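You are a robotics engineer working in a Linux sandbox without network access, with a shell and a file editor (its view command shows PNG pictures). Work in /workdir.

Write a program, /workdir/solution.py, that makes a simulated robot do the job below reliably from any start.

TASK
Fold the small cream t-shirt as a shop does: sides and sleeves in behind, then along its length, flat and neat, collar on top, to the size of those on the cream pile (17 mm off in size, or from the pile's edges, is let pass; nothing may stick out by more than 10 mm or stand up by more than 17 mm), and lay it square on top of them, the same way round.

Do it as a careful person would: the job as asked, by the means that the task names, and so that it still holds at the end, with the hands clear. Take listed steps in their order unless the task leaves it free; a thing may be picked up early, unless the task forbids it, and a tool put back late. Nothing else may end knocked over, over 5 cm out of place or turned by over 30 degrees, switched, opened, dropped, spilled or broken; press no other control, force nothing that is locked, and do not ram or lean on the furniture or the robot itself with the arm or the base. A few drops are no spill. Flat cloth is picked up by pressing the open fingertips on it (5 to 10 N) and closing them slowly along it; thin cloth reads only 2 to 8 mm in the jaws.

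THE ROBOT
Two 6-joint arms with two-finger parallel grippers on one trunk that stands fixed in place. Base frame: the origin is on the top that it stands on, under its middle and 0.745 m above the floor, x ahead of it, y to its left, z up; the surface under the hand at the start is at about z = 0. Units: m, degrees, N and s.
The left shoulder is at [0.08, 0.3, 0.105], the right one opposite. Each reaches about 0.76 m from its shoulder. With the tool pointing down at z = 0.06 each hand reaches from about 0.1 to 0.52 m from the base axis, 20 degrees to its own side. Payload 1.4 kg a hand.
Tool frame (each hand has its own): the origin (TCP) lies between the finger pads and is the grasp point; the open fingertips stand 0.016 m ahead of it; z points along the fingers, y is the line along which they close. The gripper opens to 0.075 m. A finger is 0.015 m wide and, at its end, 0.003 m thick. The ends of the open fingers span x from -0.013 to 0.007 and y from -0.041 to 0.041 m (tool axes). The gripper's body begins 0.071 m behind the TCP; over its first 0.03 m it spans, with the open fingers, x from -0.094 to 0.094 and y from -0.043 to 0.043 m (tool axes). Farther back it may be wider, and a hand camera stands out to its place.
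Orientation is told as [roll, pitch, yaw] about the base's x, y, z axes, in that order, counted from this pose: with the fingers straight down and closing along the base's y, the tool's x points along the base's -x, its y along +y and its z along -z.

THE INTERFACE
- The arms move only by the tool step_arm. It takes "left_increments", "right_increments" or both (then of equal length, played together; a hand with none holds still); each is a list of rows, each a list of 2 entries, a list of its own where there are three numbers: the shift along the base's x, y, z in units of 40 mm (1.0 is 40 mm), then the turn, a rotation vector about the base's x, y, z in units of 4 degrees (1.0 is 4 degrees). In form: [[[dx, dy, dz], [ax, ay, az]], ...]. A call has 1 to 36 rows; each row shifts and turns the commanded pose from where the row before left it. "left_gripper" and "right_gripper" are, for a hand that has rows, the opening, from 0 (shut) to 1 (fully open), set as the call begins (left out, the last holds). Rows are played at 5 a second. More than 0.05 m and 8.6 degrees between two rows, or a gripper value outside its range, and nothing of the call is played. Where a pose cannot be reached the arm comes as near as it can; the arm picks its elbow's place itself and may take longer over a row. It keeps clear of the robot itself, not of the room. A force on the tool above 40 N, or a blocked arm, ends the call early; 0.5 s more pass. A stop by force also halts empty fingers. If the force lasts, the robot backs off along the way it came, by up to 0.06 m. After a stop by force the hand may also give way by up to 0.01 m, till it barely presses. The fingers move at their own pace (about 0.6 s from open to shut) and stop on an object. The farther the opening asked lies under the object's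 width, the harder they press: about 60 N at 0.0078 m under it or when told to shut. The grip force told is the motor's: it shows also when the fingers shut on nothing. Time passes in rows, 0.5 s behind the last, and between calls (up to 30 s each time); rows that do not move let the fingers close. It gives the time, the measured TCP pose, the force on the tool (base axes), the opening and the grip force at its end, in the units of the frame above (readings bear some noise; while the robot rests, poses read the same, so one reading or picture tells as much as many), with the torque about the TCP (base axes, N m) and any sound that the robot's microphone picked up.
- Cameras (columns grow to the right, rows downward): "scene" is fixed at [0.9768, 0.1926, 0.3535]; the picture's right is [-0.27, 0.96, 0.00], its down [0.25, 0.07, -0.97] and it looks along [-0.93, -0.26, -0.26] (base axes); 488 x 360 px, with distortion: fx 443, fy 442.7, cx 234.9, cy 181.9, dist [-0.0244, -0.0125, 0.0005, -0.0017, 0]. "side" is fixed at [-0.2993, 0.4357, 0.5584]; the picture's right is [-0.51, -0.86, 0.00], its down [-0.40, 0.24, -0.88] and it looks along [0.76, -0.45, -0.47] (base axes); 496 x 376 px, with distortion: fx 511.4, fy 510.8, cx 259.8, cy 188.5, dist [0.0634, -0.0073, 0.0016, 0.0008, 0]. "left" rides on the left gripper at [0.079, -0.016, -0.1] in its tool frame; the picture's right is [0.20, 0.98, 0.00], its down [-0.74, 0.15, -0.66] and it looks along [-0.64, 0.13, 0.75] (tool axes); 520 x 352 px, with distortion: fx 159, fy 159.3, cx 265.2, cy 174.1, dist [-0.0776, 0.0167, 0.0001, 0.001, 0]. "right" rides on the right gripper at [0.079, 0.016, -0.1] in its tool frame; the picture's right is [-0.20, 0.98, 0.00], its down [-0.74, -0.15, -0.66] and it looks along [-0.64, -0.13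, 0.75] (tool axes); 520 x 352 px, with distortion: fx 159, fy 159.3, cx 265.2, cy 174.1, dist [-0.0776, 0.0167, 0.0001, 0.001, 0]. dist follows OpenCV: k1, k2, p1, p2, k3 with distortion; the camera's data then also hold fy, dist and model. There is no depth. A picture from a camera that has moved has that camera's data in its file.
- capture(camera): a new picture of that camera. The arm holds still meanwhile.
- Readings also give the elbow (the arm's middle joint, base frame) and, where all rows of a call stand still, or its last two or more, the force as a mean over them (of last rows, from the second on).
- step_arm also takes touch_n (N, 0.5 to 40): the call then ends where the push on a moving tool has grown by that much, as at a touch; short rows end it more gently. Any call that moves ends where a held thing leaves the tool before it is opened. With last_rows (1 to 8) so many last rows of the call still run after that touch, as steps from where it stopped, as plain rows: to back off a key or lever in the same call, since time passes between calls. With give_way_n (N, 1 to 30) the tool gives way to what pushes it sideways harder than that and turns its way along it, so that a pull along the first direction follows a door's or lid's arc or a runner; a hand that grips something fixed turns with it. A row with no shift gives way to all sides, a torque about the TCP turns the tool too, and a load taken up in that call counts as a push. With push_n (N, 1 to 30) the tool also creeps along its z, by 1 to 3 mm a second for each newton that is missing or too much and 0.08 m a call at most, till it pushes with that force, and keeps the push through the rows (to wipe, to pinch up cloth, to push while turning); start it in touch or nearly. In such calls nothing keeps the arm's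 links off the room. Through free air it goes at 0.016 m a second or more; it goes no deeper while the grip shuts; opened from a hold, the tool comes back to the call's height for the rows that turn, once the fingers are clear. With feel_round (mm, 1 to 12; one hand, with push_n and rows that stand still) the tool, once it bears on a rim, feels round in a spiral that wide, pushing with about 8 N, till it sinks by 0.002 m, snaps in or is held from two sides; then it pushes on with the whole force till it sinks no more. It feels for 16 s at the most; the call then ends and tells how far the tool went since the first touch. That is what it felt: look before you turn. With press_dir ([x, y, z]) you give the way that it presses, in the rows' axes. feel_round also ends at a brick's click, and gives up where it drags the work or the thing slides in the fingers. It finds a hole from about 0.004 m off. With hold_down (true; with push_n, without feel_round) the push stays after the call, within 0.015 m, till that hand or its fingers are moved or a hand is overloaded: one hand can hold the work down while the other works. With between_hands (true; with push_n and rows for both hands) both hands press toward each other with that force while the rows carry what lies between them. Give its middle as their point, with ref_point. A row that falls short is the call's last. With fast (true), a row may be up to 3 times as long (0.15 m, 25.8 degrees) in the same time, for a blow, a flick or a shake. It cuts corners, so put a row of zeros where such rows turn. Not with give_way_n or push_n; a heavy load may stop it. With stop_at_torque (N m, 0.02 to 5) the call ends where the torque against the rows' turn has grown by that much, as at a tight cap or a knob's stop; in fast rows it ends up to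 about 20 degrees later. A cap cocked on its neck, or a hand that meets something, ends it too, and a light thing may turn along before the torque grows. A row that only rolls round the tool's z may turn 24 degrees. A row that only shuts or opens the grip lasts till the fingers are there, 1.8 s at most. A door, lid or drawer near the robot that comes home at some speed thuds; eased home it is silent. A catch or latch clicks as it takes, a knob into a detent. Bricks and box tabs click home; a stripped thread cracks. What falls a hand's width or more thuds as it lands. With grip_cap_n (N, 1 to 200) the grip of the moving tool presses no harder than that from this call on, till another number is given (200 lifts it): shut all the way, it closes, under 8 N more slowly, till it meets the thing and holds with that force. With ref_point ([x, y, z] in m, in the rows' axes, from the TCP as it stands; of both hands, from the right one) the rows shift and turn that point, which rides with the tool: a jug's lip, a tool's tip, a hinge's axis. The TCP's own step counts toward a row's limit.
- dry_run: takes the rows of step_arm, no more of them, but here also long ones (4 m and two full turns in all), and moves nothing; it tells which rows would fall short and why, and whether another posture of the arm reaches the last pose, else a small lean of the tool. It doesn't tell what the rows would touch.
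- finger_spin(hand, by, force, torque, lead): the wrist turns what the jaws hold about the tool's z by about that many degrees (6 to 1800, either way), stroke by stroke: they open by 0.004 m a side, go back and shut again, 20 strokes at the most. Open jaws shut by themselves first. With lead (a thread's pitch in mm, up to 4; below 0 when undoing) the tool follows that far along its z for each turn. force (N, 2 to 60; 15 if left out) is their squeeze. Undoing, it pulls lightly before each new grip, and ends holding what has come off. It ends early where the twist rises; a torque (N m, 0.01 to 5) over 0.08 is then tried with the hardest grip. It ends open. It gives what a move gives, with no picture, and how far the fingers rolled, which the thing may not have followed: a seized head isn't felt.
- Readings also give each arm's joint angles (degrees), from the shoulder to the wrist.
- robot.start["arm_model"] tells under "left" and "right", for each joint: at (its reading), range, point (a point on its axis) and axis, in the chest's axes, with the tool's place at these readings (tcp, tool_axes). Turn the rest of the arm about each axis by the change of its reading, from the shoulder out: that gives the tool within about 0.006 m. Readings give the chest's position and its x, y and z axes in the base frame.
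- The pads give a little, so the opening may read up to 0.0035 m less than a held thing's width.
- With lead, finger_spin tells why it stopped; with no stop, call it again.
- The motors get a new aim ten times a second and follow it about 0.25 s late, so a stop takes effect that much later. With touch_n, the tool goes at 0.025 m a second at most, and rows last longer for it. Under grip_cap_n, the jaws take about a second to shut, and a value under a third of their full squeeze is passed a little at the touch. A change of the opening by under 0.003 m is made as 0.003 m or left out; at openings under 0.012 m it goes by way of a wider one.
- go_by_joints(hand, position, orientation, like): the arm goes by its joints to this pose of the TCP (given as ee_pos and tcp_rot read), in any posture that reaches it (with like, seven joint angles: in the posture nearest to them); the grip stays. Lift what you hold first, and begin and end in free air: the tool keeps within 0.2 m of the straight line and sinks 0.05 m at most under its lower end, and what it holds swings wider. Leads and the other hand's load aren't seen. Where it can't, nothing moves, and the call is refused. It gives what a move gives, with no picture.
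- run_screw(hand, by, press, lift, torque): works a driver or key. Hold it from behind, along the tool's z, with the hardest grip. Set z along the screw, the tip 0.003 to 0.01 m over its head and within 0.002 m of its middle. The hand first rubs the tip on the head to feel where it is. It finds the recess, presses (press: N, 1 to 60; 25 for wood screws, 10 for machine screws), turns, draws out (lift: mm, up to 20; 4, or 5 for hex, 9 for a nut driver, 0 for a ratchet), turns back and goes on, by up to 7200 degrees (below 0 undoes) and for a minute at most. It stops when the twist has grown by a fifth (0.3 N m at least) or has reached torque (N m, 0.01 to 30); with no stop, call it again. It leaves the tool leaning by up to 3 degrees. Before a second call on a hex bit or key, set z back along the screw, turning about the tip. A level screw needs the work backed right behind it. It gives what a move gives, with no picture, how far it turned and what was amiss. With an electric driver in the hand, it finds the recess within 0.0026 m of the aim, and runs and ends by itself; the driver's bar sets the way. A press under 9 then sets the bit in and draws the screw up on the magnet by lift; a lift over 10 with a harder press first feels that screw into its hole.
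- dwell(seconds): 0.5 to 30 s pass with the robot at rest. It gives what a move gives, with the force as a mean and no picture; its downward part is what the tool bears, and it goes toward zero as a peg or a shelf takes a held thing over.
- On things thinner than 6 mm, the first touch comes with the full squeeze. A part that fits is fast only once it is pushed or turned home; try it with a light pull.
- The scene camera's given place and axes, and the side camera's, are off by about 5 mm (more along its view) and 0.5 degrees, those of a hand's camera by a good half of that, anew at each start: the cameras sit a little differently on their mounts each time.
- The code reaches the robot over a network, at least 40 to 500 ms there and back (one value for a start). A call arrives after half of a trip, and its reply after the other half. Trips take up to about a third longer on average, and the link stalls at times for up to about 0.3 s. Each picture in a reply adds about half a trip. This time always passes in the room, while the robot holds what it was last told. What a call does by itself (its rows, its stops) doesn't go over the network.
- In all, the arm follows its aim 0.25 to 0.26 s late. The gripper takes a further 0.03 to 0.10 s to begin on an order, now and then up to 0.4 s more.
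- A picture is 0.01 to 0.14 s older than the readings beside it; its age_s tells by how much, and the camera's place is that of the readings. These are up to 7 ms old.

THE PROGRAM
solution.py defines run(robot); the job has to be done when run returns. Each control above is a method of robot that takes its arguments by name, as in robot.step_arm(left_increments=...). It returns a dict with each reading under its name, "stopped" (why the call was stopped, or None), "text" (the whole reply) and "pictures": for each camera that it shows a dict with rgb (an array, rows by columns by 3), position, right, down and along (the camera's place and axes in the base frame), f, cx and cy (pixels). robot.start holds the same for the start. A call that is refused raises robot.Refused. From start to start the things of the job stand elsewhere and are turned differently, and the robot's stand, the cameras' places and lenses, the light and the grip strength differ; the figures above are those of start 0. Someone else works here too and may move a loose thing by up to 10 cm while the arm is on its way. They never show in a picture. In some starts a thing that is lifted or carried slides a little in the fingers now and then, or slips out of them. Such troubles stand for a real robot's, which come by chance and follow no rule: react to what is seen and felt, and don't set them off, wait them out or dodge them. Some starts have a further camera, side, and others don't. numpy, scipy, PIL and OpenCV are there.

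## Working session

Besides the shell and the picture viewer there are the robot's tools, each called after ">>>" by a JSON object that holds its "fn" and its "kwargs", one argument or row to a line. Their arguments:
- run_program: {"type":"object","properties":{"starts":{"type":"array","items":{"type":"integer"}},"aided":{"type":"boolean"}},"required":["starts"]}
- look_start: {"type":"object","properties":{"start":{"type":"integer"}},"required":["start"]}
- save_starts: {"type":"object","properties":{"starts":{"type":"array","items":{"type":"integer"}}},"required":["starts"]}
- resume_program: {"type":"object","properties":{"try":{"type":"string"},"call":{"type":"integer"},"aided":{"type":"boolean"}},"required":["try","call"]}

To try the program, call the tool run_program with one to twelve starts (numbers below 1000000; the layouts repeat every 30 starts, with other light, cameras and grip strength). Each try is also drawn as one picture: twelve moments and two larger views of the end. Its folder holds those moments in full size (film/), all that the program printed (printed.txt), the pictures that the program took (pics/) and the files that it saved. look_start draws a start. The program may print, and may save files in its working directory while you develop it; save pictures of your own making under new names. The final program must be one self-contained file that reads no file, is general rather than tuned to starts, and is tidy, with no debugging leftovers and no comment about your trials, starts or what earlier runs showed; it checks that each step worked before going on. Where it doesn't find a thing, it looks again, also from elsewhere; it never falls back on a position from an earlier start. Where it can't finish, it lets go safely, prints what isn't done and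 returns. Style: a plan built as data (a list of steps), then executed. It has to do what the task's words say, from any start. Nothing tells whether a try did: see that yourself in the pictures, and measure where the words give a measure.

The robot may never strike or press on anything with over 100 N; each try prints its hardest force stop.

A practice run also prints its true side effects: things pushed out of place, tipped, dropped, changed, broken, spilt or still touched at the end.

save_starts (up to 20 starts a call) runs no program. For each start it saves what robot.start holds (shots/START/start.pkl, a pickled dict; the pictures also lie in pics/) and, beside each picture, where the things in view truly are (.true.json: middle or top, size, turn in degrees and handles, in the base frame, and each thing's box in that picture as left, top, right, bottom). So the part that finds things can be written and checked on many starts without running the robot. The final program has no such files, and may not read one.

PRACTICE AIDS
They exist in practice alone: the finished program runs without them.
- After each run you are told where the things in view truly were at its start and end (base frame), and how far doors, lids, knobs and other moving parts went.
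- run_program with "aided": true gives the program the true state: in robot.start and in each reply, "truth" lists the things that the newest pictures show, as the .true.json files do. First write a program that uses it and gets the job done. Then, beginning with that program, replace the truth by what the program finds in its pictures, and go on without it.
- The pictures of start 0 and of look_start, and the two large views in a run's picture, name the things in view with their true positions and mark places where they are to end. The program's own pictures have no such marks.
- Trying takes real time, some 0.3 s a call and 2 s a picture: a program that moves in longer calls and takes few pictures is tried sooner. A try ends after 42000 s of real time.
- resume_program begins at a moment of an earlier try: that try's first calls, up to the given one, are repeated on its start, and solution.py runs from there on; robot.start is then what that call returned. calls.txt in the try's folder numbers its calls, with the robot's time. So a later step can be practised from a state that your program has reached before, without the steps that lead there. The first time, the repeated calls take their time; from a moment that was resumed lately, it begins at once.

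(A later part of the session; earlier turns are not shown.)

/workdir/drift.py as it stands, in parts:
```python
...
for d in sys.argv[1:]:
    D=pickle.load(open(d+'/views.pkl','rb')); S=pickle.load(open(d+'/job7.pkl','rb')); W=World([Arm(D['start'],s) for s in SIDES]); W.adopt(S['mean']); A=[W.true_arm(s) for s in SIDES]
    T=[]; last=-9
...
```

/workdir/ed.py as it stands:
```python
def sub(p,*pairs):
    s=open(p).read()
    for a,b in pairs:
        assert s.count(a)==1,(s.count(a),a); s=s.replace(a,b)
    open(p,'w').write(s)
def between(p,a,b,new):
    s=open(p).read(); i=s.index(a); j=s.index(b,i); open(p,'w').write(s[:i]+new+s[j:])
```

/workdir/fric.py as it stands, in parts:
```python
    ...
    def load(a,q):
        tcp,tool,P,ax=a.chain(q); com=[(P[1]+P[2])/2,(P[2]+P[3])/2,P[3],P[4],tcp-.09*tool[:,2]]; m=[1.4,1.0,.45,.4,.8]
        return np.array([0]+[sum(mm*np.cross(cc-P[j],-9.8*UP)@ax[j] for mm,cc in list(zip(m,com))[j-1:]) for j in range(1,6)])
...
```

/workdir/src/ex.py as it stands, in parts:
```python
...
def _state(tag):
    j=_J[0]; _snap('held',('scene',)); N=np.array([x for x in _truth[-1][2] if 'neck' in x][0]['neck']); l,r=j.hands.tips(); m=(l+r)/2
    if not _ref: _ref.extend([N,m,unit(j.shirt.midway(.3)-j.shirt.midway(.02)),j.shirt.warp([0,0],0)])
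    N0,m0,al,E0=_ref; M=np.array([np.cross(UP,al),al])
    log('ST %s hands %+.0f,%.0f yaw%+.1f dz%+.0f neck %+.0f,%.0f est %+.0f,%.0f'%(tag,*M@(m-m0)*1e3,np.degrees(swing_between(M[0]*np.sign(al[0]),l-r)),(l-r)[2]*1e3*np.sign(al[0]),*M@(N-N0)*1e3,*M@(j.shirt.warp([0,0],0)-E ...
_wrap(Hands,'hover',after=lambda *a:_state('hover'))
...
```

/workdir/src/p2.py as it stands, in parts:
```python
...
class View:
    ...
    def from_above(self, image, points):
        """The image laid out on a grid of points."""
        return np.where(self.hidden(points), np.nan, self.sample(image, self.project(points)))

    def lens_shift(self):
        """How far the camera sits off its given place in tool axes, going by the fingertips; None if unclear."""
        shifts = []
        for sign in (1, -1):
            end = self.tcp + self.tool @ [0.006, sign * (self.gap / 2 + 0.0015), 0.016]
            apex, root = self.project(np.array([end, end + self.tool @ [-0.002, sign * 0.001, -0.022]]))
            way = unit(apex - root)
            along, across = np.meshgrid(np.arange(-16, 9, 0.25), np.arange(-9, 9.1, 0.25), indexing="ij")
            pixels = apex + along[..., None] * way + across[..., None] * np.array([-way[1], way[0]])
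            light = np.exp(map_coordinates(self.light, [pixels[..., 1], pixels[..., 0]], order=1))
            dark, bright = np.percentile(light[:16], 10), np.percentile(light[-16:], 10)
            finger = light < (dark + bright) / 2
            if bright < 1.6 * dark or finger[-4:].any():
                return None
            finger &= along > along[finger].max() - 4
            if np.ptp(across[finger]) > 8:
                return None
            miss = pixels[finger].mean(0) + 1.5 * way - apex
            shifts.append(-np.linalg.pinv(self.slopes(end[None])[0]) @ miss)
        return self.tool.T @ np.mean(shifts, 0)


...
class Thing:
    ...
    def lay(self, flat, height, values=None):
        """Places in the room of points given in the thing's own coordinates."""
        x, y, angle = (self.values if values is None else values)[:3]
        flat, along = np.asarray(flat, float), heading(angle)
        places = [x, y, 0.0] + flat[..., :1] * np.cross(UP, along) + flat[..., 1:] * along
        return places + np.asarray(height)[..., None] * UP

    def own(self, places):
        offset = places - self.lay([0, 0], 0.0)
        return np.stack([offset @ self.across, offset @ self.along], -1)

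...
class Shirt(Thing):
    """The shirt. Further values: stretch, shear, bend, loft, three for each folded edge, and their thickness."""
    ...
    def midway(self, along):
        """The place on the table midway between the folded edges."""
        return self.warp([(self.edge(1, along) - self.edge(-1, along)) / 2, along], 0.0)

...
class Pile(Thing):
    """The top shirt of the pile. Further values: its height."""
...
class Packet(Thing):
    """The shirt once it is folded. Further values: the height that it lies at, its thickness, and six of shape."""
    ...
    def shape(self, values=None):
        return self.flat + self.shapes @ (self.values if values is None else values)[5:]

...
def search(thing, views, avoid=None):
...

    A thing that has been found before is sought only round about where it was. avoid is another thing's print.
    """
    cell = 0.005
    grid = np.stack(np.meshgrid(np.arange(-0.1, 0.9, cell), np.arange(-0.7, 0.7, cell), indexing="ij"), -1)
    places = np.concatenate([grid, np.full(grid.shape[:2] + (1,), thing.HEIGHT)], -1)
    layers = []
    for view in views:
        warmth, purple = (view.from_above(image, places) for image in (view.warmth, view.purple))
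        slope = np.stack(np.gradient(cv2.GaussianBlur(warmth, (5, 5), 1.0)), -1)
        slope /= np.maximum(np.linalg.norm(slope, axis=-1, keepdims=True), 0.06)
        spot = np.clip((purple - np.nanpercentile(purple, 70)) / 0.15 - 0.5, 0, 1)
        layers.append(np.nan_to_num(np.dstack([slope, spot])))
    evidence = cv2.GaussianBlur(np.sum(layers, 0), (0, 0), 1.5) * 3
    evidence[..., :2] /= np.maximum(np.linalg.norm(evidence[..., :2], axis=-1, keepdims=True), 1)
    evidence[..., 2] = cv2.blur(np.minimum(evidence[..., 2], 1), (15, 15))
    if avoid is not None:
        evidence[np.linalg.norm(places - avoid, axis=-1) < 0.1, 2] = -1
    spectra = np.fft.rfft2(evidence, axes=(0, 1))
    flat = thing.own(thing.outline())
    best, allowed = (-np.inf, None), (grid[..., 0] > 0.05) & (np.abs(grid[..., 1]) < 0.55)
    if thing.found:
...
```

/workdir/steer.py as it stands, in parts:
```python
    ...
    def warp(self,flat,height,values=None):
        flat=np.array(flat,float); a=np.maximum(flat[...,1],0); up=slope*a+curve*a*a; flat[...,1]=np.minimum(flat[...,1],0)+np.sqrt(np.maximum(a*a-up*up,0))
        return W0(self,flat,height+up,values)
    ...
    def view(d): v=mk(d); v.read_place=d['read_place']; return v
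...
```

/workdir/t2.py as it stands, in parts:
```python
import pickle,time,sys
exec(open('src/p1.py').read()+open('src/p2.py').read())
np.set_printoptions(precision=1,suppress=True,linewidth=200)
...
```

View /workdir/v/c.jpg

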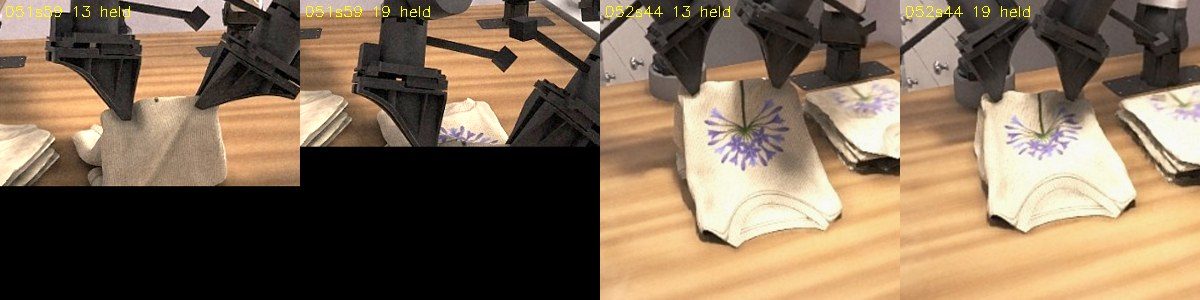

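```bash
cd /workdir && cat > gauge.py <<'E'
import sys; from top import *
for d in sys.argv[1:]:
    D=pickle.load(open(d+'/views.pkl','rb')); T=[]; last=-9
    for n,tag,t in D['truth']:
        X=[x for x in t if 'neck' in x]
        if X and tag=='fold' and n!=last+1: T.append(X[0]); last=n
    sh=Shirt(); P=Packet(); at=lambda k:[v for v in D['views'] if v.get('at')==k][-1]; out=[]
    sh.values=at(4)['shirt']; ac=sh.across; C=np.array(T[1]['corners']); o=np.argsort(np.linalg.norm(C-T[1]['neck'],axis=1)); out+=[(sh.midway(.42)-C[o[2:]].mean(0))@ac,(sh.warp([0,0],0)-T[1]['neck'])@ac]
    for k in (6,7): sh.values=at(k)['shirt']; out.append((sh.warp([0,0],0)-T[2]['neck'])@ac)
    P.values=at(8)['packet']; out.append((P.lay(P.shape()[[0,len(P.flat)//2]].mean(0),0)-T[3]['neck'])@ac)
    print(d[5:].replace('_start','s'),'N' if ac[1]>0 else 'F','%+.0f| %+.0f %+.0f %+.0f |%+.0f'%tuple(np.array(out)*1e3),end=';  ')
E
python gauge.py runs/038* runs/040*
```

```text
038s41 F -1| +4 +0 +2 |+1;  038s44 F +2| +7 +4 +4 |+7;  038s45 N +3| +2 -1 -1 |-3;  038s46 F +5| +14 +14 +30 |+20;  038s59 N +5| +14 +11 +11 |+3;  038s60 N -1| -0 +4 +3 |-1;  038s66 F +3| +10 +9 +10 |+6;  038s80 N -0| +4 +10 +8 |+6;  040s44 F +6| +10 +6 +7 |+12;  040s46 F +1| +12 +13 +15 |+10;  040s55 F +0| +5 +3 +4 |+7;  040s57 F -2| -5 -8 -6 |-1;  040s59 N +1| +2 -2 -4 |-2;  040s60 N -2| -0 +3 +0 |-1;  040s66 F +4| +11 +11 +10 |+10;  040s80 N +1| +1 +0 -2 |-1;  
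```

```bash
cd /workdir && python - <<'E'
from ed import *
sub('src/p2.py',('''    def lens_shift(self):''','''    def ink(self, points):
        """How surely each point of a grid shows the purple print."""
        purple = self.from_above(self.purple, points)
        return np.clip((purple - np.nanpercentile(purple, 70)) / 0.15 - 0.5, 0, 1)

    def lens_shift(self):'''),
('''        warmth, purple = (view.from_above(image, places) for image in (view.warmth, view.purple))
        slope = np.stack(np.gradient(cv2.GaussianBlur(warmth, (5, 5), 1.0)), -1)
''','''        slope = np.stack(np.gradient(cv2.GaussianBlur(view.from_above(view.warmth, places), (5, 5), 1.0)), -1)
'''),
('''        spot = np.clip((purple - np.nanpercentile(purple, 70)) / 0.15 - 0.5, 0, 1)
        layers.append(np.nan_to_num(np.dstack([slope, spot])))
''','''        layers.append(np.nan_to_num(np.dstack([slope, view.ink(places)])))
'''))
E
cat > ink.py <<'E'
import sys,warnings; from top import *
warnings.simplefilter('ignore'); ims=[]
for d in sys.argv[1:]:
    D=pickle.load(open(d+'/views.pkl','rb')); out=''
    for step,h in ((8,.03),(12,.07)):
        V=[v for v in D['views'] if v.get('at')==step][-2:]
        if not V: continue
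        P=Pile(); P.values=V[-1]['pile' if step==12 else 'packet']; g=np.stack(np.meshgrid(*[np.arange(-.1,.1,.004)]*2),-1)+P.PRINT; I=[mk(v).ink(P.lay(g,h)) for v in V]
        c=lambda w:'%+.0f,%.0f'%tuple(np.average(g.reshape(-1,2),0,np.nan_to_num(w).ravel()+1e-9)*1e3)
        out+=' | '+c(np.fmin(*I))+' ('+c(I[0])+' '+c(I[1])+')'
        if step==12: out+=' fit %+.0f,%.0f'%tuple(P.own(np.r_[V[-1]['packet'][:2],0])*1e3); ims.append(np.vstack([np.nan_to_num(i,nan=.3) for i in I]))
    print(d[5:].replace('_start','s'),out)
cv2.imwrite('v/t.jpg',cv2.resize(np.hstack(ims)*255,None,fx=2,fy=2))
E
python ink.py runs/040* runs/04[1489]* runs/050*
```

```text
040s44  | -9,21 (-10,26 -1,26) | -9,21 (-10,22 -7,25) fit +2,3
040s46  | -1,26 (-4,28 -2,27) | +1,18 (-2,19 -1,21) fit -2,-3
040s55  | -4,29 (-6,29 -3,29) | -3,18 (-5,19 -3,21) fit +2,-4
040s57  | -4,25 (-5,26 -0,27) | -9,22 (-10,21 -9,22) fit -2,-0
040s59  | +0,24 (+11,29 +1,26) | -14,9 (-14,10 -6,7) fit -1,-10
040s60  | +5,29 (+6,32 -4,34) | +1,15 (+9,31 +2,15) fit -0,-6
040s66  | +1,25 (-2,46 +1,25) | -5,27 (+17,25 +1,34) fit +3,6
040s80  | +9,27 (+9,30 +4,30) | +1,8 (-0,9 +4,8) fit -5,-12
041s59  | -49,12 (-38,21 -42,16) fit +3,-2
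044s59  | -35,27 (-23,35 -34,31) fit +1,-7
048s59  | -3,18 (-11,26 +1,22) fit +2,-10
049s80  | +6,24 (+4,27 +11,26) fit +1,-6
050s44  | -12,23 (-10,23 -10,25) fit -1,-5[ WARN:0@0.513] global loadsave.cpp:1063 imwrite_ Unsupported depth image for selected encoder is fallbacked to CV_8U.
```

View /workdir/v/t.jpg

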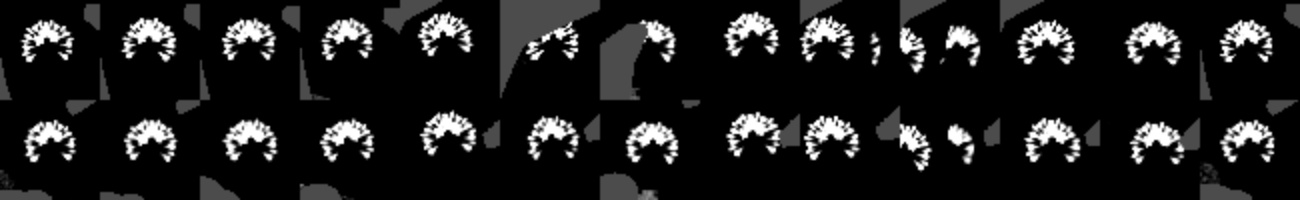

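```bash
cd /workdir && wc -l src/*.py && cat build.sh exp.sh && cat src/p3.py
```

```text
    94 src/dev.py
    11 src/ex.py
    20 src/exp1.py
    23 src/exp2.py
    43 src/exp2b.py
    12 src/exp3.py
    12 src/exp4.py
    11 src/exp5.py
    34 src/exp6.py
    14 src/exp7.py
     4 src/exp8.py
     1 src/none.py
   306 src/p1.py
   524 src/p2.py
   801 src/p3.py
     2 src/va.py
     1 src/vary.py
     1 src/vb.py
  1914 total
#!/bin/bash
cd /workdir/src
if [ "$1" = final ]; then cat p1.py p2.py p3.py > ../solution.py; else cat p1.py p2.py p3.py dev.py vary.py > ../solution.py; fi
python -c "import ast;ast.parse(open('/workdir/solution.py').read())"
#!/bin/bash
# exp.sh expfile 'python lines'
cd /workdir/src; { cat p1.py p2.py p3.py dev.py vary.py $1; echo "$2"; } > ../solution.py; python -c "import ast;ast.parse(open('/workdir/solution.py').read())"


# -------------------------------------------------------------------- motion

class Rig:
    """Moves the arms along joint paths, always onward from where they are read to be."""

    TRAIL = np.radians([0.3, 0.8, 0.95, 0.75, 0.6, 0.55])
    ROW_TIME, MOST_ROWS = 0.2, 36
    ROW_UNITS, LONGEST_ROW = np.array([0.04, np.radians(4)]), np.array([0.048, np.radians(8.3)])

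    def __init__(self, robot):
        self.robot = robot
        self.arms = [Arm(robot.start, side) for side in SIDES]
        self.trailing = np.zeros((2, 6))
        self.read(robot.start)
        self.mounts, self.lens_shifts = {}, {side: [] for side in SIDES}
        for side, (tcp, tool) in zip(SIDES, self.poses):
            picture = robot.start["pictures"].get(side) or robot.capture(camera=side)["pictures"][side]
            axes = np.column_stack([picture[name] for name in ("right", "down", "along")])
            self.mounts[side] = tool.T @ (picture["position"] - tcp), tool.T @ axes

    def read(self, reply):
        self.reply = reply
        self.poses = [(np.array(reply[side + "_ee_pos"]),
                       Rotation.from_euler("xyz", reply[side + "_tcp_rot"], degrees=True).as_matrix() @ TOOL_DOWN)
                      for side in SIDES]
        self.q = np.array([arm.angles_for(*pose, np.radians(reply[side + "_joint angles"])[Arm.JOINTS])
                           for side, arm, pose in zip(SIDES, self.arms, self.poses)])
        self.gaps = np.array([reply[side + "_finger_gap"] for side in SIDES])

    def play(self, rows, opening=None, **options):
        """Play {side: rows of (shift in m, turn in rad)}; opening is the gap in m. False if it was cut short."""
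        steps = np.array(list(rows.values()), float)
        parts = (np.linalg.norm(steps, axis=-1) / self.LONGEST_ROW).max((0, 2)).astype(int) + 1
        steps = np.repeat(steps / parts[:, None, None], parts, 1) / self.ROW_UNITS[:, None]
        for first in range(0, steps.shape[1], self.MOST_ROWS):
            call = dict(options)
            for side, own in zip(rows, steps):
                call[side + "_increments"] = own[first:first + self.MOST_ROWS].tolist()
                if opening is not None:
                    call[side + "_gripper"] = min(1.0, opening / FULL_GAP)
            self.read(self.robot.step_arm(**call))
            if self.reply["stopped"] or "out of reach" in self.reply["text"]:
                return False
        return True

    def hold(self, count, sides=SIDES, **options):
        return self.play({side: np.zeros((count, 2, 3)) for side in sides}, **options)

    def shift(self, shifts, **options):
        self.play({side: [[share * shift, np.zeros(3)] for share in (0.7, 0.3, 0.0)]
                   for side, shift in zip(SIDES, shifts)}, **options)

    def rise(self, height, sides=SIDES):
        """Straight up, which also takes back the depth that a push has left in the command."""
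        before = self.q
        self.play({side: [[height / 3 * UP, np.zeros(3)]] * 3 for side in sides})
        self.trailing = np.where(np.abs(self.q - before) > 0.002, np.sign(self.q - before), self.trailing)

    def follow(self, path, speed=0.2, settle=0, **options):
        """Go through the postures of path, easing in and out and leading each joint by its friction."""
        path = np.concatenate([[self.q], path])
        tcps = np.stack([arm.chain(path[:, k])[0] for k, arm in enumerate(self.arms)], 1)
        times = np.maximum(np.linalg.norm(np.diff(tcps, axis=0), axis=-1).max(1) / speed,
                           np.abs(np.diff(path, axis=0)).max((1, 2)) / 0.6)
        times = np.r_[0, np.cumsum(times + 1e-3)]
        pace = np.convolve(np.ones(int(np.ceil(times[-1] / self.ROW_TIME))), [1, 1])
        moments = np.r_[0, np.cumsum(pace) / pace.sum() * times[-1], [times[-1]] * settle]
        postures = np.apply_along_axis(lambda angles: np.interp(moments, times, angles), 0, path)
        commands = [postures[0] + self.TRAIL * self.trailing]
        for posture, change in zip(postures[1:], np.diff(postures, axis=0)):
            self.trailing = np.clip(self.trailing + change / 0.002, -1, 1)
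            commands.append(posture + self.TRAIL * self.trailing)
        rows = {}
        for k, (side, arm) in enumerate(zip(SIDES, self.arms)):
            tcp, tool = arm.chain(np.array(commands)[:, k])[:2]
            rows[side] = np.stack([np.diff(tcp, axis=0), turn_between(tool[:-1], tool[1:])], 1)
        return self.play(rows, **options)

    def miss(self, posture):
        """How far the hands are from where that posture would have them."""
        return max(np.linalg.norm(arm.chain(q)[0] - pose[0]) for arm, q, pose in zip(self.arms, posture, self.poses))

    def view(self, side):
        k = SIDES.index(side)
        picture = self.robot.capture(camera=side)["pictures"][side]
        offset, axes = self.mounts[side]
        tool = np.column_stack([picture[name] for name in ("right", "down", "along")]) @ axes.T
        tool = Rotation.from_matrix(tool).as_matrix()
        tcp = picture["position"] - tool @ offset
        view = View(picture, side, self.arms[k].angles_for(tcp, tool, self.q[k]), tcp, tool, self.gaps[k])
        shift = view.lens_shift() if view.gap > 0.02 else None
        if shift is not None:
            self.lens_shifts[side].append(shift)
        if self.lens_shifts[side]:
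            view.read_place += tool @ np.median(self.lens_shifts[side], 0)
        other = self.arms[1 - k]
        view.obstacles = np.column_stack([other.balls(other.chain(self.q[1 - k])), Arm.RADII])
        return view


# --------------------------------------------------------------------- folds

# A place to hold, the line of the fold through it, the way out over the folded edge, and the fingers' point there.
Spot = namedtuple("Spot", "place ridge outward point", defaults=[FINGERTIP])
# A stretch of a fold's way that is gone in one call: so many waypoints, how fast, and how nearly it must end.
Leg = namedtuple("Leg", "count speed tolerance", defaults=[np.inf])


class Fold:
    """What the two-handed moves have in common."""

    # The fingers' gap before they take hold, the least gap with all layers in it, and the gap to which they let go.
    OPENING, THINNEST, RELEASE = 0.045, 0.0015, 0.028
    # The fingers' way off the cloth: back along themselves, outward and up.
    RETREAT = ((0.03, 0.008, 0.004), (0.04, 0.008, 0.04))
    # How far the pressing fingers slide inward before they close.
    slide = 0.0

    def way_out(self, fingers):
        return -fingers


class Pinch(Fold):
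    """A fold that begins by pinching the cloth up from above."""

    TWIST, UPRIGHT = 0.3, 0.6

    def whole_way(self, height=0.0):
        """The waypoints, from the open fingers at that height over the spots."""
        spots = self.spots()
        down = {side: grip_goal(spot.place + height * UP, *spot[1:], slack=0.0007, level=0.015, square=0.12,
                                upright=self.UPRIGHT) for side, spot in spots.items()}
        return [down] + self.waypoints(spots)


class SideFold(Pinch):
    """Folds one side of the shirt in behind, one hand near the collar and one near the hem."""

    ALONG, LIFTS = (0.04, 0.405), (0.175, 0.12)
    # For the first fold and the second. The strip narrows toward the hem, which spreads again as it is turned under.
    ACROSS = ((0.089, 0.081), (0.09, 0.081))
    LEAN, SLIDE, BOW, COLLAR_AT, MOST_SHIFT = 30, 0.0195, 0.14, 0.64, 0.1
    LEGS = (Leg(2, 0.12, 0.02), Leg(1, 0.1), Leg(2, 0.1, 0.007))

    def __init__(self, shirt, side, hands, edge=None):
        """hands are those for the collar and the hem; edge is a line (y at x = 0.4, slope) to draw the fold to."""
        self.shirt, self.side, self.hands, self.edge = shirt, side, hands, edge
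        self.slide, self.bow = (self.SLIDE, self.BOW) if shirt.folded else (0.0, 0.0)

    def spots(self):
        shirt = self.shirt
        places = shirt.warp(np.column_stack([self.side * np.array(self.ACROSS[len(shirt.folded)]), self.ALONG]), 0.003)
        return {hand: Spot(place, shirt.along, self.side * shirt.across) for hand, place in zip(self.hands, places)}

    def ends(self, spots):
        """Where the pinched places come to lie, leaving room for the folds to come."""
        if self.edge is None:
            shift = np.clip(self.COLLAR_AT - self.shirt.values[0], 0, self.MOST_SHIFT) * (self.shirt.along[0] < 0)
            return {hand: spot._replace(place=spot.place - shift * spot.ridge) for hand, spot in spots.items()}
        places = np.array([spots[hand].place for hand in self.hands])
        middle, (_, ridge, outward, _) = places.mean(0), spots[self.hands[0]]
        y, slope = self.edge
        distance = max(0.0, (y + slope * (middle[0] - 0.4) - middle[1]) / outward[1])
        swing = turn(UP * np.clip(np.arctan(slope) - np.arctan(ridge[1] / ridge[0]), -2 * distance, 2 * distance))
        return {hand: Spot(middle + distance * outward + swing @ (place - middle), swing @ ridge, swing @ outward,
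                           spots[hand].point)
                for hand, place in zip(self.hands, places)}

    def waypoints(self, spots):
        """Up and inward till the side hangs, then down and outward over it."""
        def raised(up, inward, **options):
            shifts = [lift * (up * UP - inward * spots[hand].outward) for hand, lift in zip(self.hands, self.LIFTS)]
            return {hand: grip_goal(spots[hand].place + shift, *spots[hand][1:], **options)
                    for hand, shift in zip(self.hands, shifts)}

        ends = self.ends(spots)
        return [raised(0.5, 0.5 - 2 * self.bow, slack=0.006),
                raised(1.0, 1.0 - self.bow / 2, slack=0.004),
                raised(0.55, 0.55 - self.bow / 2, slack=0.004),
                raised(0.12, 0.12, slack=0.003, lean=self.LEAN / 2),
                {hand: grip_goal(spot.place + 0.012 * UP, *spot[1:], self.LEAN) for hand, spot in ends.items()}]


class CrossFold(Pinch):
    """A fold across the strip, the two hands side by side."""

    THINNEST, TWIST, UPRIGHT = 0.0038, 0.05, 0.25
    INSET, STRETCH, APART = 0.027, 0.003, 0.012
    # How far from the neck the hands pinch, and their way: distance toward the hem, height, lean and slack.
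    LINE, WAY, STEERED_LEGS = 0.0, (), ()

    def __init__(self, shirt):
        self.shirt, self.swing = shirt, 0.0

    def spots(self):
        shirt = self.shirt
        collar, middle, hem = (shirt.midway(along) + 0.008 * UP for along in (0.02, self.LINE, Shirt.LENGTH - 0.02))
        way = unit(hem - collar)
        half = (shirt.edge(1, self.LINE) + shirt.edge(-1, self.LINE)) / 2 - self.INSET
        ridge = np.cross(UP, way) * np.sign(way[0])
        return {side: Spot(middle + sign * half * ridge, ridge, way) for side, sign in zip(SIDES, (1, -1))}

    def waypoints(self, spots):
        left, right = spots["left"], spots["right"]
        start, half = (left.place + right.place) / 2 * [1, 1, 0], np.linalg.norm(left.place - right.place) / 2
        aside = (half + self.STRETCH) * turn(self.swing * UP) @ left.ridge
        return [{side: grip_goal(start + way * left.outward + height * UP + sign * aside, *spots[side][1:], lean, slack)
                 for side, sign in zip(SIDES, (1, -1))} for way, height, lean, slack in self.WAY]

    def shift(self, spots):
        """How far the fold draws the collar along."""
        return (self.WAY[-1][0] + 0.015) * spots["left"].outward


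class HemTuck(CrossFold):
    """Turns the hem in behind, lifting so little that the collar half stays flat on the table."""

    LINE, OPENING = 0.34, 0.052
    WAY = ((-0.035, 0.05, 10, 0.005), (-0.07, 0.098, 30, 0.003), (-0.057, 0.07, 30, 0.003),
           (-0.022, 0.06, 30, 0.003), (0.015, 0.045, 30, 0.003), (0.044, 0.022, 30, 0.002))
    LEGS = (Leg(1, 0.08), Leg(1, 0.08), Leg(1, 0.08), Leg(3, 0.08, 0.007))


class HalfFold(CrossFold):
    """Draws the middle of the strip on over the tucked hem, so that the fold rolls up to the fingers."""

    LINE, OPENING = 0.218, 0.047
    WAY = ((0.02, 0.055, 0, 0.005), (0.07, 0.1, 0, 0.004), (0.115, 0.11, 0, 0.004),
           (0.162, 0.1, 0, 0.004), (0.205, 0.06, 10, 0.003), (0.235, 0.02, 25, 0.002))
    LEGS = (Leg(1, 0.08), Leg(2, 0.08, 0.006))
    STEERED_LEGS = (Leg(1, 0.08, 0.005), Leg(1, 0.08, 0.004), Leg(1, 0.08, 0.004))
    # How much of the collar end stays on the table, and how far the hands may swing to steer it.
    TRAIN, MOST_SWING = 0.065, np.radians(10)


class Transfer(Fold):
    """Carries the folded shirt by its sides, a finger slid under each, and lays it on the pile."""

    OPENING, CLOSING, RELEASE, TWIST = 0.06, (0.036, 0.018, 0.0), 0.038, 0.5
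    RETREAT = ((0.03, 0.014, -0.004), (0.045, 0.024, 0.035))
    # Where the hands hold, from the packet's middle, how deep, and how they lean to get under it and to carry it.
    LINE, BITE, SCOOP_LEAN, CARRY_LEAN = 0.0, 0.033, 58, 42
    # The farther ahead the packet lies, the more the near and the far hand slant ahead, to spare a full stretch.
    AHEAD, SLANTS = (0.25, 0.48), ((0.0, 0.17), (0.07, 0.57))
    # A slanting finger's tip goes past the packet's middle by this much for each unit of slant.
    SKEW = 0.025
    # The hand that lets go last draws the packet its way by this much, and turns the collar its way by this angle.
    DRAG, DRAG_TURN = 0.0, np.radians(2.5)
    # Each hand gives in by this much, for a taut cloth would pull the packet aside as one hand lets go.
    EASE = 0.004
    LIFT = ((0.055, 0.006), (0.13, 0.01))
    # The way down on to the pile: toward the collar, which draws the folded end out straight, then back, which does
    # the same for the collar. Each stage: place along the pile, height, slack, the collar's tilt up, and lean.
    SWEEP = ((0.04, 0.125, 0.012, 15, 42), (0.04, 0.098, 0.008, 15, 42), (0.02, 0.074, 0.005, 15, 42),
             (-0.028, 0.052, 0.003, 10, 42), (-0.028, 0.03, 0.002, 0, 48), (0.003, 0.023, 0.0015, 0, 55))
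    LEGS_THERE = (Leg(2, 0.1), Leg(1, 0.1))
    LEGS_DOWN = (Leg(1, 0.1, 0.008), Leg(2, 0.08), Leg(2, 0.06, 0.006), Leg(1, 0.05, 0.008))

    def __init__(self, packet, pile):
        self.packet, self.pile = packet, pile
< truncated lines 290-551 >
...lid at the last spot.
        """
        def way(spot, *heights):
            goals = [grip_goal(spot.place + height * UP, *spot[1:], level=0.03) for height in heights]
            self.planner.wariness = 0.01
            return [{side: goal, SIDES[1 - k]: aside} for goal in goals]

        def go(waypoints):
            path = self.planner.solve(waypoints, np.array([self.rig.q] * len(waypoints)))[0]
            return self.rig.follow(path, speed=0.12)

        k, slid = SIDES.index(side), np.zeros(3)
        aside = look_goal(np.array([0.35, -0.2 * self.rig.arms[k].sign, 0.0]), 0.33, TOOL_X)
        self.travel(self.planner.best(way(spots[0], 0.09), near=self.rig.q)[0][0], opening=opening)
        for spot in spots:
            if go(way(spot, 0.06, 0.018)):
                self.press(self.PRESSES[0], {side: 0.0}, 5)
                before = self.tips()[k]
                if shift is not None:
                    self.press(self.GLIDE, {side: shift}, int(np.linalg.norm(shift) / 0.006) + 1)
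                self.rig.rise(0.02, [side])
                slid = (self.tips()[k] - before) * [1, 1, 0]
            go(way(spot._replace(place=spot.place + slid), 0.06))
        return slid

    def give_up(self):
        """Set down whatever is held, open, and draw up clear."""
        holding = self.rig.gaps < 0.015
        if holding.any():
            drop = max(self.tips()[holding, 2].min() - 0.02, 0.001)
            self.rig.play({side: [[-drop / 8 * UP, np.zeros(3)]] * 8 for side in SIDES}, touch_n=5.0)
        self.rig.hold(4, opening=0.04)
        self.rig.rise(np.clip(0.15 - self.tips()[:, 2].min(), 0.003, 0.13))


# ----------------------------------------------------------------------- job

class Job:
    """The steps of the job."""

    # Where the cameras look from at each try: ahead, height, and two pairs of places to the side.
    VANTAGES = ((0.34, 0.33, ((0.3, -0.08), (0.08, -0.3))),
                (0.42, 0.3, ((0.34, -0.02), (0.02, -0.34))),
                (0.27, 0.36, ((0.24, -0.14), (0.14, -0.24))))
    # The line to which the first fold is drawn, so that both hands reach the second.
    EDGE, SLOPE = 0.05, -0.15
    # Where the air is pressed out, from the pile's middle: the corners of the fold last.
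    PATS = ((0.04, -0.02), (-0.04, -0.02), (-0.044, 0.04), (0.044, 0.04), (0.044, 0.088), (-0.044, 0.088))
    LET_PASS = 0.017

    def __init__(self, robot):
        self.hands = Hands(robot)
        self.world, self.planner = self.hands.world, self.hands.planner
        self.shirt, self.packet, self.pile = self.world.things
        self.work = self.shirt
        self.room = 0.0
        self.clearances = itertools.count(0.11, 0.02)
        self.flaws = []

    def keep_clear_of_pile(self):
        """The pile is an obstacle, and on its side the room goes on only as far as the table was seen to."""
        reach = max(self.room, Planner.ROOM, np.abs(self.pile.outline()[:, 1]).max() + 0.04)
        self.planner.pile = self.pile
        self.planner.bounds = [-Planner.ROOM, reach] if self.pile.values[1] > 0 else [-reach, Planner.ROOM]

    def expect(self, thing, values, spread):
        """Tell the estimate anew what the first of the thing's values should be."""
        self.world.forget(self.world.slots[thing][:len(values)], values, spread)

    def survey(self):
        hands, work, pile = self.hands, self.work, self.pile
        for ahead, height, pairs in self.VANTAGES:
            views = []
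            for pair in pairs:
                views += hands.look_from({side: look_goal(np.array([ahead, y, 0.0]), height, TOOL_X)
                                          for side, y in zip(SIDES, pair)})
            self.expect(work, search(work, views), Shirt.SPREAD[:3])
            hands.fit(views, [work])
            self.expect(pile, search(pile, views, avoid=work.lay(work.PRINT, 0.0)), Pile.SPREAD[:3])
            self.keep_clear_of_pile()
            near, far = self.pile.near_and_far
            views = dict(zip(SIDES, hands.look_from({near: look_goal(pile.lay([0, 0], 0.0), 0.27, pile.across),
                                                     far: look_goal(work.lay(work.PRINT, 0.0), 0.22, work.across)})))
            if hands.fit(views.values(), [work, pile]).all():
                if not work.found:
                    self.shirt.print_image = self.shirt.print_in(views[far])
                work.found = pile.found = True
                self.room = room_beyond(pile, views[near])
                self.keep_clear_of_pile()
                return
        raise Failed("the shirt or the pile was not found as it should lie")

    def look_over_work(self):
        """Look at the shirt from both sides, and see that it lies as it should. Returns the views."""
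        work = self.work
        left = 0.1 * work.across * np.sign(work.across[1])
        views = self.hands.look_from({side: look_goal(work.middle, 0.29, work.along, sign * left)
                                      for side, sign in zip(SIDES, (1, -1))})
        if not self.hands.fit(views, [work])[0]:
            raise Setback("the shirt does not lie as it should")
        return views

    def fold_side(self, next_to_pile):
        hands, shirt, toward = self.hands, self.shirt, np.sign(self.pile.values[1])
        side = int(np.sign(shirt.across[1]) * toward) if next_to_pile else -shirt.folded[0]
        edge = (toward * min(self.EDGE, np.abs(self.pile.outline()[:, 1]).min() - 0.07), toward * self.SLOPE)
        folds = [SideFold(shirt, side, order, edge if next_to_pile else None) for order in (SIDES, SIDES[::-1])]
        plans = [(*self.planner.best(fold.whole_way(), fold.TWIST), fold) for fold in folds]
        postures, _, fold = min(plans, key=lambda plan: plan[1])
        pressed, held, postures = hands.pinch(fold, postures)
        hands.carry(fold, held, postures, fold.LEGS)
        ends = fold.ends(held)
        hands.let_go(fold, ends)
        self.expect_side_fold(fold, pressed, ends)

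    def expect_side_fold(self, fold, pressed, ends):
        """The edge should run through the places that were pressed, and these should lie where they were let go."""
        shirt = self.shirt
        flat = shirt.own(np.array([pressed[hand].place for hand in fold.hands]))
        places = [ends[hand].place + (fold.OPENING / 2 - 0.003) * ends[hand].outward for hand in fold.hands]
        way, own_way = places[1] - places[0], flat[1] - flat[0]
        angle = np.arctan2(way[1], way[0]) - np.arctan2(own_way[0], own_way[1])
        origin = places[0] - shirt.lay(flat[0], 0.0, (0.0, 0.0, angle))
        shirt.folded.append(fold.side)
        values = np.r_[origin[:2], angle, 0, 0, 0, 0.003 * len(shirt.folded), shirt.values[7:]]
        line = np.polyfit(flat[:, 1], fold.side * flat[:, 0], 1)
        values[Shirt.EDGE[fold.side]] = *np.polyval(line, [0, Shirt.LENGTH]), 0.0
        self.expect(shirt, values, [0.015, 0.015, 0.04, 0.006, 0.015, 0.04, 0.003, *[0.008, 0.008, 0.005] * 2, 0.003])
        shirt.retrace()

    def fold_across(self, fold):
        """Make a fold across the strip. Returns how far it drew the collar along."""
        hands, self.planner.apart = self.hands, fold.APART
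        _, held, postures = hands.pinch(fold, self.planner.best(fold.whole_way(), fold.TWIST)[0])
        lead = hands.tips().mean(0) - self.shirt.midway(0.02)
        postures = hands.carry(fold, held, postures, fold.LEGS)
        for leg in fold.STEERED_LEGS:
            self.steer(fold, held["left"].ridge, lead)
            postures = hands.carry(fold, held, postures, [leg])
        hands.let_go(fold, held)
        self.planner.apart = 0.0
        return fold.shift(held)

    def steer(self, fold, ridge, lead):
        """Look how the collar trails behind the hands, and swing these so that it comes in line with lead."""
        shirt, middle = self.shirt, self.hands.tips().mean(0)
        neck = middle - np.sqrt((fold.LINE - 0.015) ** 2 - middle[2] ** 2) * unit(lead)
        self.expect(shirt, np.r_[neck[:2], shirt.values[2]], [0.02, 0.02, 0.08])
        shirt.extent = fold.TRAIN
        shirt.retrace()
        if self.hands.look(shirt):
            left, right = self.hands.tips()
            stray = swing_between(lead, (left + right) / 2 - shirt.midway(0.02))
            fold.swing = np.clip(swing_between(ridge, left - right) - stray, -fold.MOST_SWING, fold.MOST_SWING)

    def tuck_hem(self):
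        shirt = self.shirt
        shift = self.fold_across(HemTuck(shirt))
        self.expect(shirt, np.r_[shirt.values[:2] + shift[:2], shirt.values[2:]],
                    [0.015, 0.015, 0.04, 0.005, 0.015, 0.02, 0.004, *[0.004, 0.004, 0.003] * 2, 0.004])
        shirt.extent = HemTuck.LINE - 0.03
        shirt.retrace()

    def check_hem(self):
        """Where the hem would lie if it had not gone under, the table's warmer colour must show."""
        shirt, views = self.shirt, self.look_over_work()
        patch = np.array(list(itertools.product(np.linspace(-0.04, 0.04, 5), np.linspace(-0.01, 0.01, 3))))
        steps = np.array([view.from_above(view.warmth, shirt.warp(patch + [0, Shirt.LENGTH - 0.04], 0.0))
                          - view.from_above(view.warmth, shirt.warp(patch + [0, shirt.extent - 0.04], 0.02))
                          for view in views])
        if (steps < 0.1).sum() > (steps > 0.1).sum():
            raise Setback("the hem did not go under", steps_back=1)

    def fold_in_half(self):
        shirt = self.shirt
        middle, way = shirt.midway(-Packet.PATTERN[0, 1]), shirt.midway(HalfFold.LINE) - shirt.midway(0.02)
        middle += self.fold_across(HalfFold(shirt))
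        self.expect(self.packet, np.r_[middle[:2], np.arctan2(way[1], way[0]), np.zeros(8)], Packet.SPREAD)
        self.work = self.packet
        self.work.found = True

    def check_size(self):
        self.look_over_work()
        size = np.ptp(self.packet.shape(), axis=0)
        if np.abs(size - [Pile.WIDTH, Pile.LENGTH]).max() > self.LET_PASS:
            self.flaws.append("the shirt came out %.0f by %.0f mm, not the size of the others" % tuple(1000 * size))

    def make_room(self):
        """Draw the packet aside till a hand has room between it and the pile; more room each time it is asked."""
        packet, (_, far), clearance = self.packet, self.pile.near_and_far, next(self.clearances)
        for _ in range(4):
            side = -np.sign(packet.across[1] * self.pile.values[1])
            edge = packet.lay([(-side * packet.half_width(along), along) for along in (-0.07, 0.0, 0.07)], 0.0)
            lack = clearance - self.pile.distance(edge).min()
            if lack <= 0:
                return
            # Close to the robot it is drawn ahead as well, away from the far arm's foot.
            shift = (lack + 0.024) * (side * packet.across + [packet.values[0] < 0.3, 0, 0])
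            spot = Spot(packet.lay([side * 0.052, -0.012], 0.0), packet.across, packet.along)
            moved = self.hands.bear_on(far, [spot], 0.07, shift)
            self.expect(packet, packet.values[:3] + moved * [1, 1, 0], [0.01, 0.015, 0.08])
            self.look_over_work()
        raise Failed("the folded shirt could not be drawn clear of the pile")

    def lay_on_pile(self):
        hands, pile, fold = self.hands, self.pile, Transfer(self.packet, self.pile)
        postures = self.planner.best(fold.whole_way(), fold.TWIST, spins=[0])[0]
        # A look from the very postures in which the shirt will be laid down shows where the hands truly are there.
        for posture in postures[-5:-3]:
            hands.travel(posture, opening=FULL_GAP)
            if not hands.look(pile):
                raise Setback("the pile is not where it was")
        held, postures = hands.scoop(fold, postures)
        postures = hands.carry(fold, held, postures, fold.LEGS_THERE)
        if not self.pile_in_place():
            hands.put_back(fold, held)
            raise Setback("the pile is not where it was")
        hands.carry(fold, held, postures, fold.LEGS_DOWN)
        near, far = self.pile.near_and_far
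        beyond = pile.across * np.sign(pile.across[1] * pile.values[1])
        hands.let_go_in_turn(fold, {far: held[far]._replace(outward=-beyond), near: held[near]._replace(outward=beyond)})
        self.expect(self.packet, np.r_[pile.values[:3], pile.top, self.packet.values[4:]], Packet.SPREAD)

    def pile_in_place(self):
        """Look past the shirt that hangs between the hands. False if the pile's outline is plainly not there."""
        view = self.hands.rig.view(self.pile.near_and_far[0])
        middle = self.hands.tips().mean(0) - 0.03 * UP
        balls = [np.r_[middle + along * self.pile.along, 0.09] for along in (-0.05, 0.05)]
        view.obstacles = np.vstack([view.obstacles, balls])
        return not self.world.observe(view, [self.pile], learn=False)[0] < 0.3

    def press_flat(self):
        spots = [Spot(place, self.pile.along, self.pile.across) for place in self.pile.lay(self.PATS, self.pile.top)]
        self.hands.bear_on(self.pile.near_and_far[0], spots, 0.04)

    def check_place(self):
        self.look_over_work()
        edges = self.pile.own(self.packet.outline())
        off = np.abs(np.array([edges.max(0), -edges.min(0)]) - [Pile.WIDTH / 2, Pile.LENGTH / 2]).max()
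        if off > self.LET_PASS:
            self.flaws.append("the shirt lies %.0f mm off the pile's edges" % (1000 * off))


Step = namedtuple("Step", "name action arguments", defaults=[{}])

PLAN = [
    Step("find the shirt and the pile", Job.survey),
    Step("fold the side next to the pile in behind", Job.fold_side, {"next_to_pile": True}),
    Step("check the first side", Job.look_over_work),
    Step("fold the other side in behind", Job.fold_side, {"next_to_pile": False}),
    Step("check the second side", Job.look_over_work),
    Step("turn the hem in behind", Job.tuck_hem),
    Step("check the hem", Job.check_hem),
    Step("fold the shirt in half along its length", Job.fold_in_half),
    Step("check its size", Job.check_size),
    Step("make room beside it", Job.make_room),
    Step("lay it on the pile", Job.lay_on_pile),
    Step("press it flat", Job.press_flat),
    Step("check how it lies", Job.check_place),
]
MOST_SETBACKS = 4


def run(robot):
    job, index, setbacks, lost = Job(robot), 0, 0, False
    while index < len(PLAN):
        try:
            if lost:
                job.survey()
            PLAN[index].action(job, **PLAN[index].arguments)
            index, lost = index + 1, False
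        except (Failed, robot.Refused) as trouble:
            if not isinstance(trouble, Setback) or setbacks == MOST_SETBACKS:
                job.hands.give_up()
                print("Stopped: %s. Not done: %s." % (trouble, "; ".join(step.name for step in PLAN[index:])))
                return
            index, setbacks, lost = index - trouble.steps_back, setbacks + 1, True
    print("Not done as asked: %s." % "; ".join(job.flaws) if job.flaws else "The shirt lies folded on the pile.")
```

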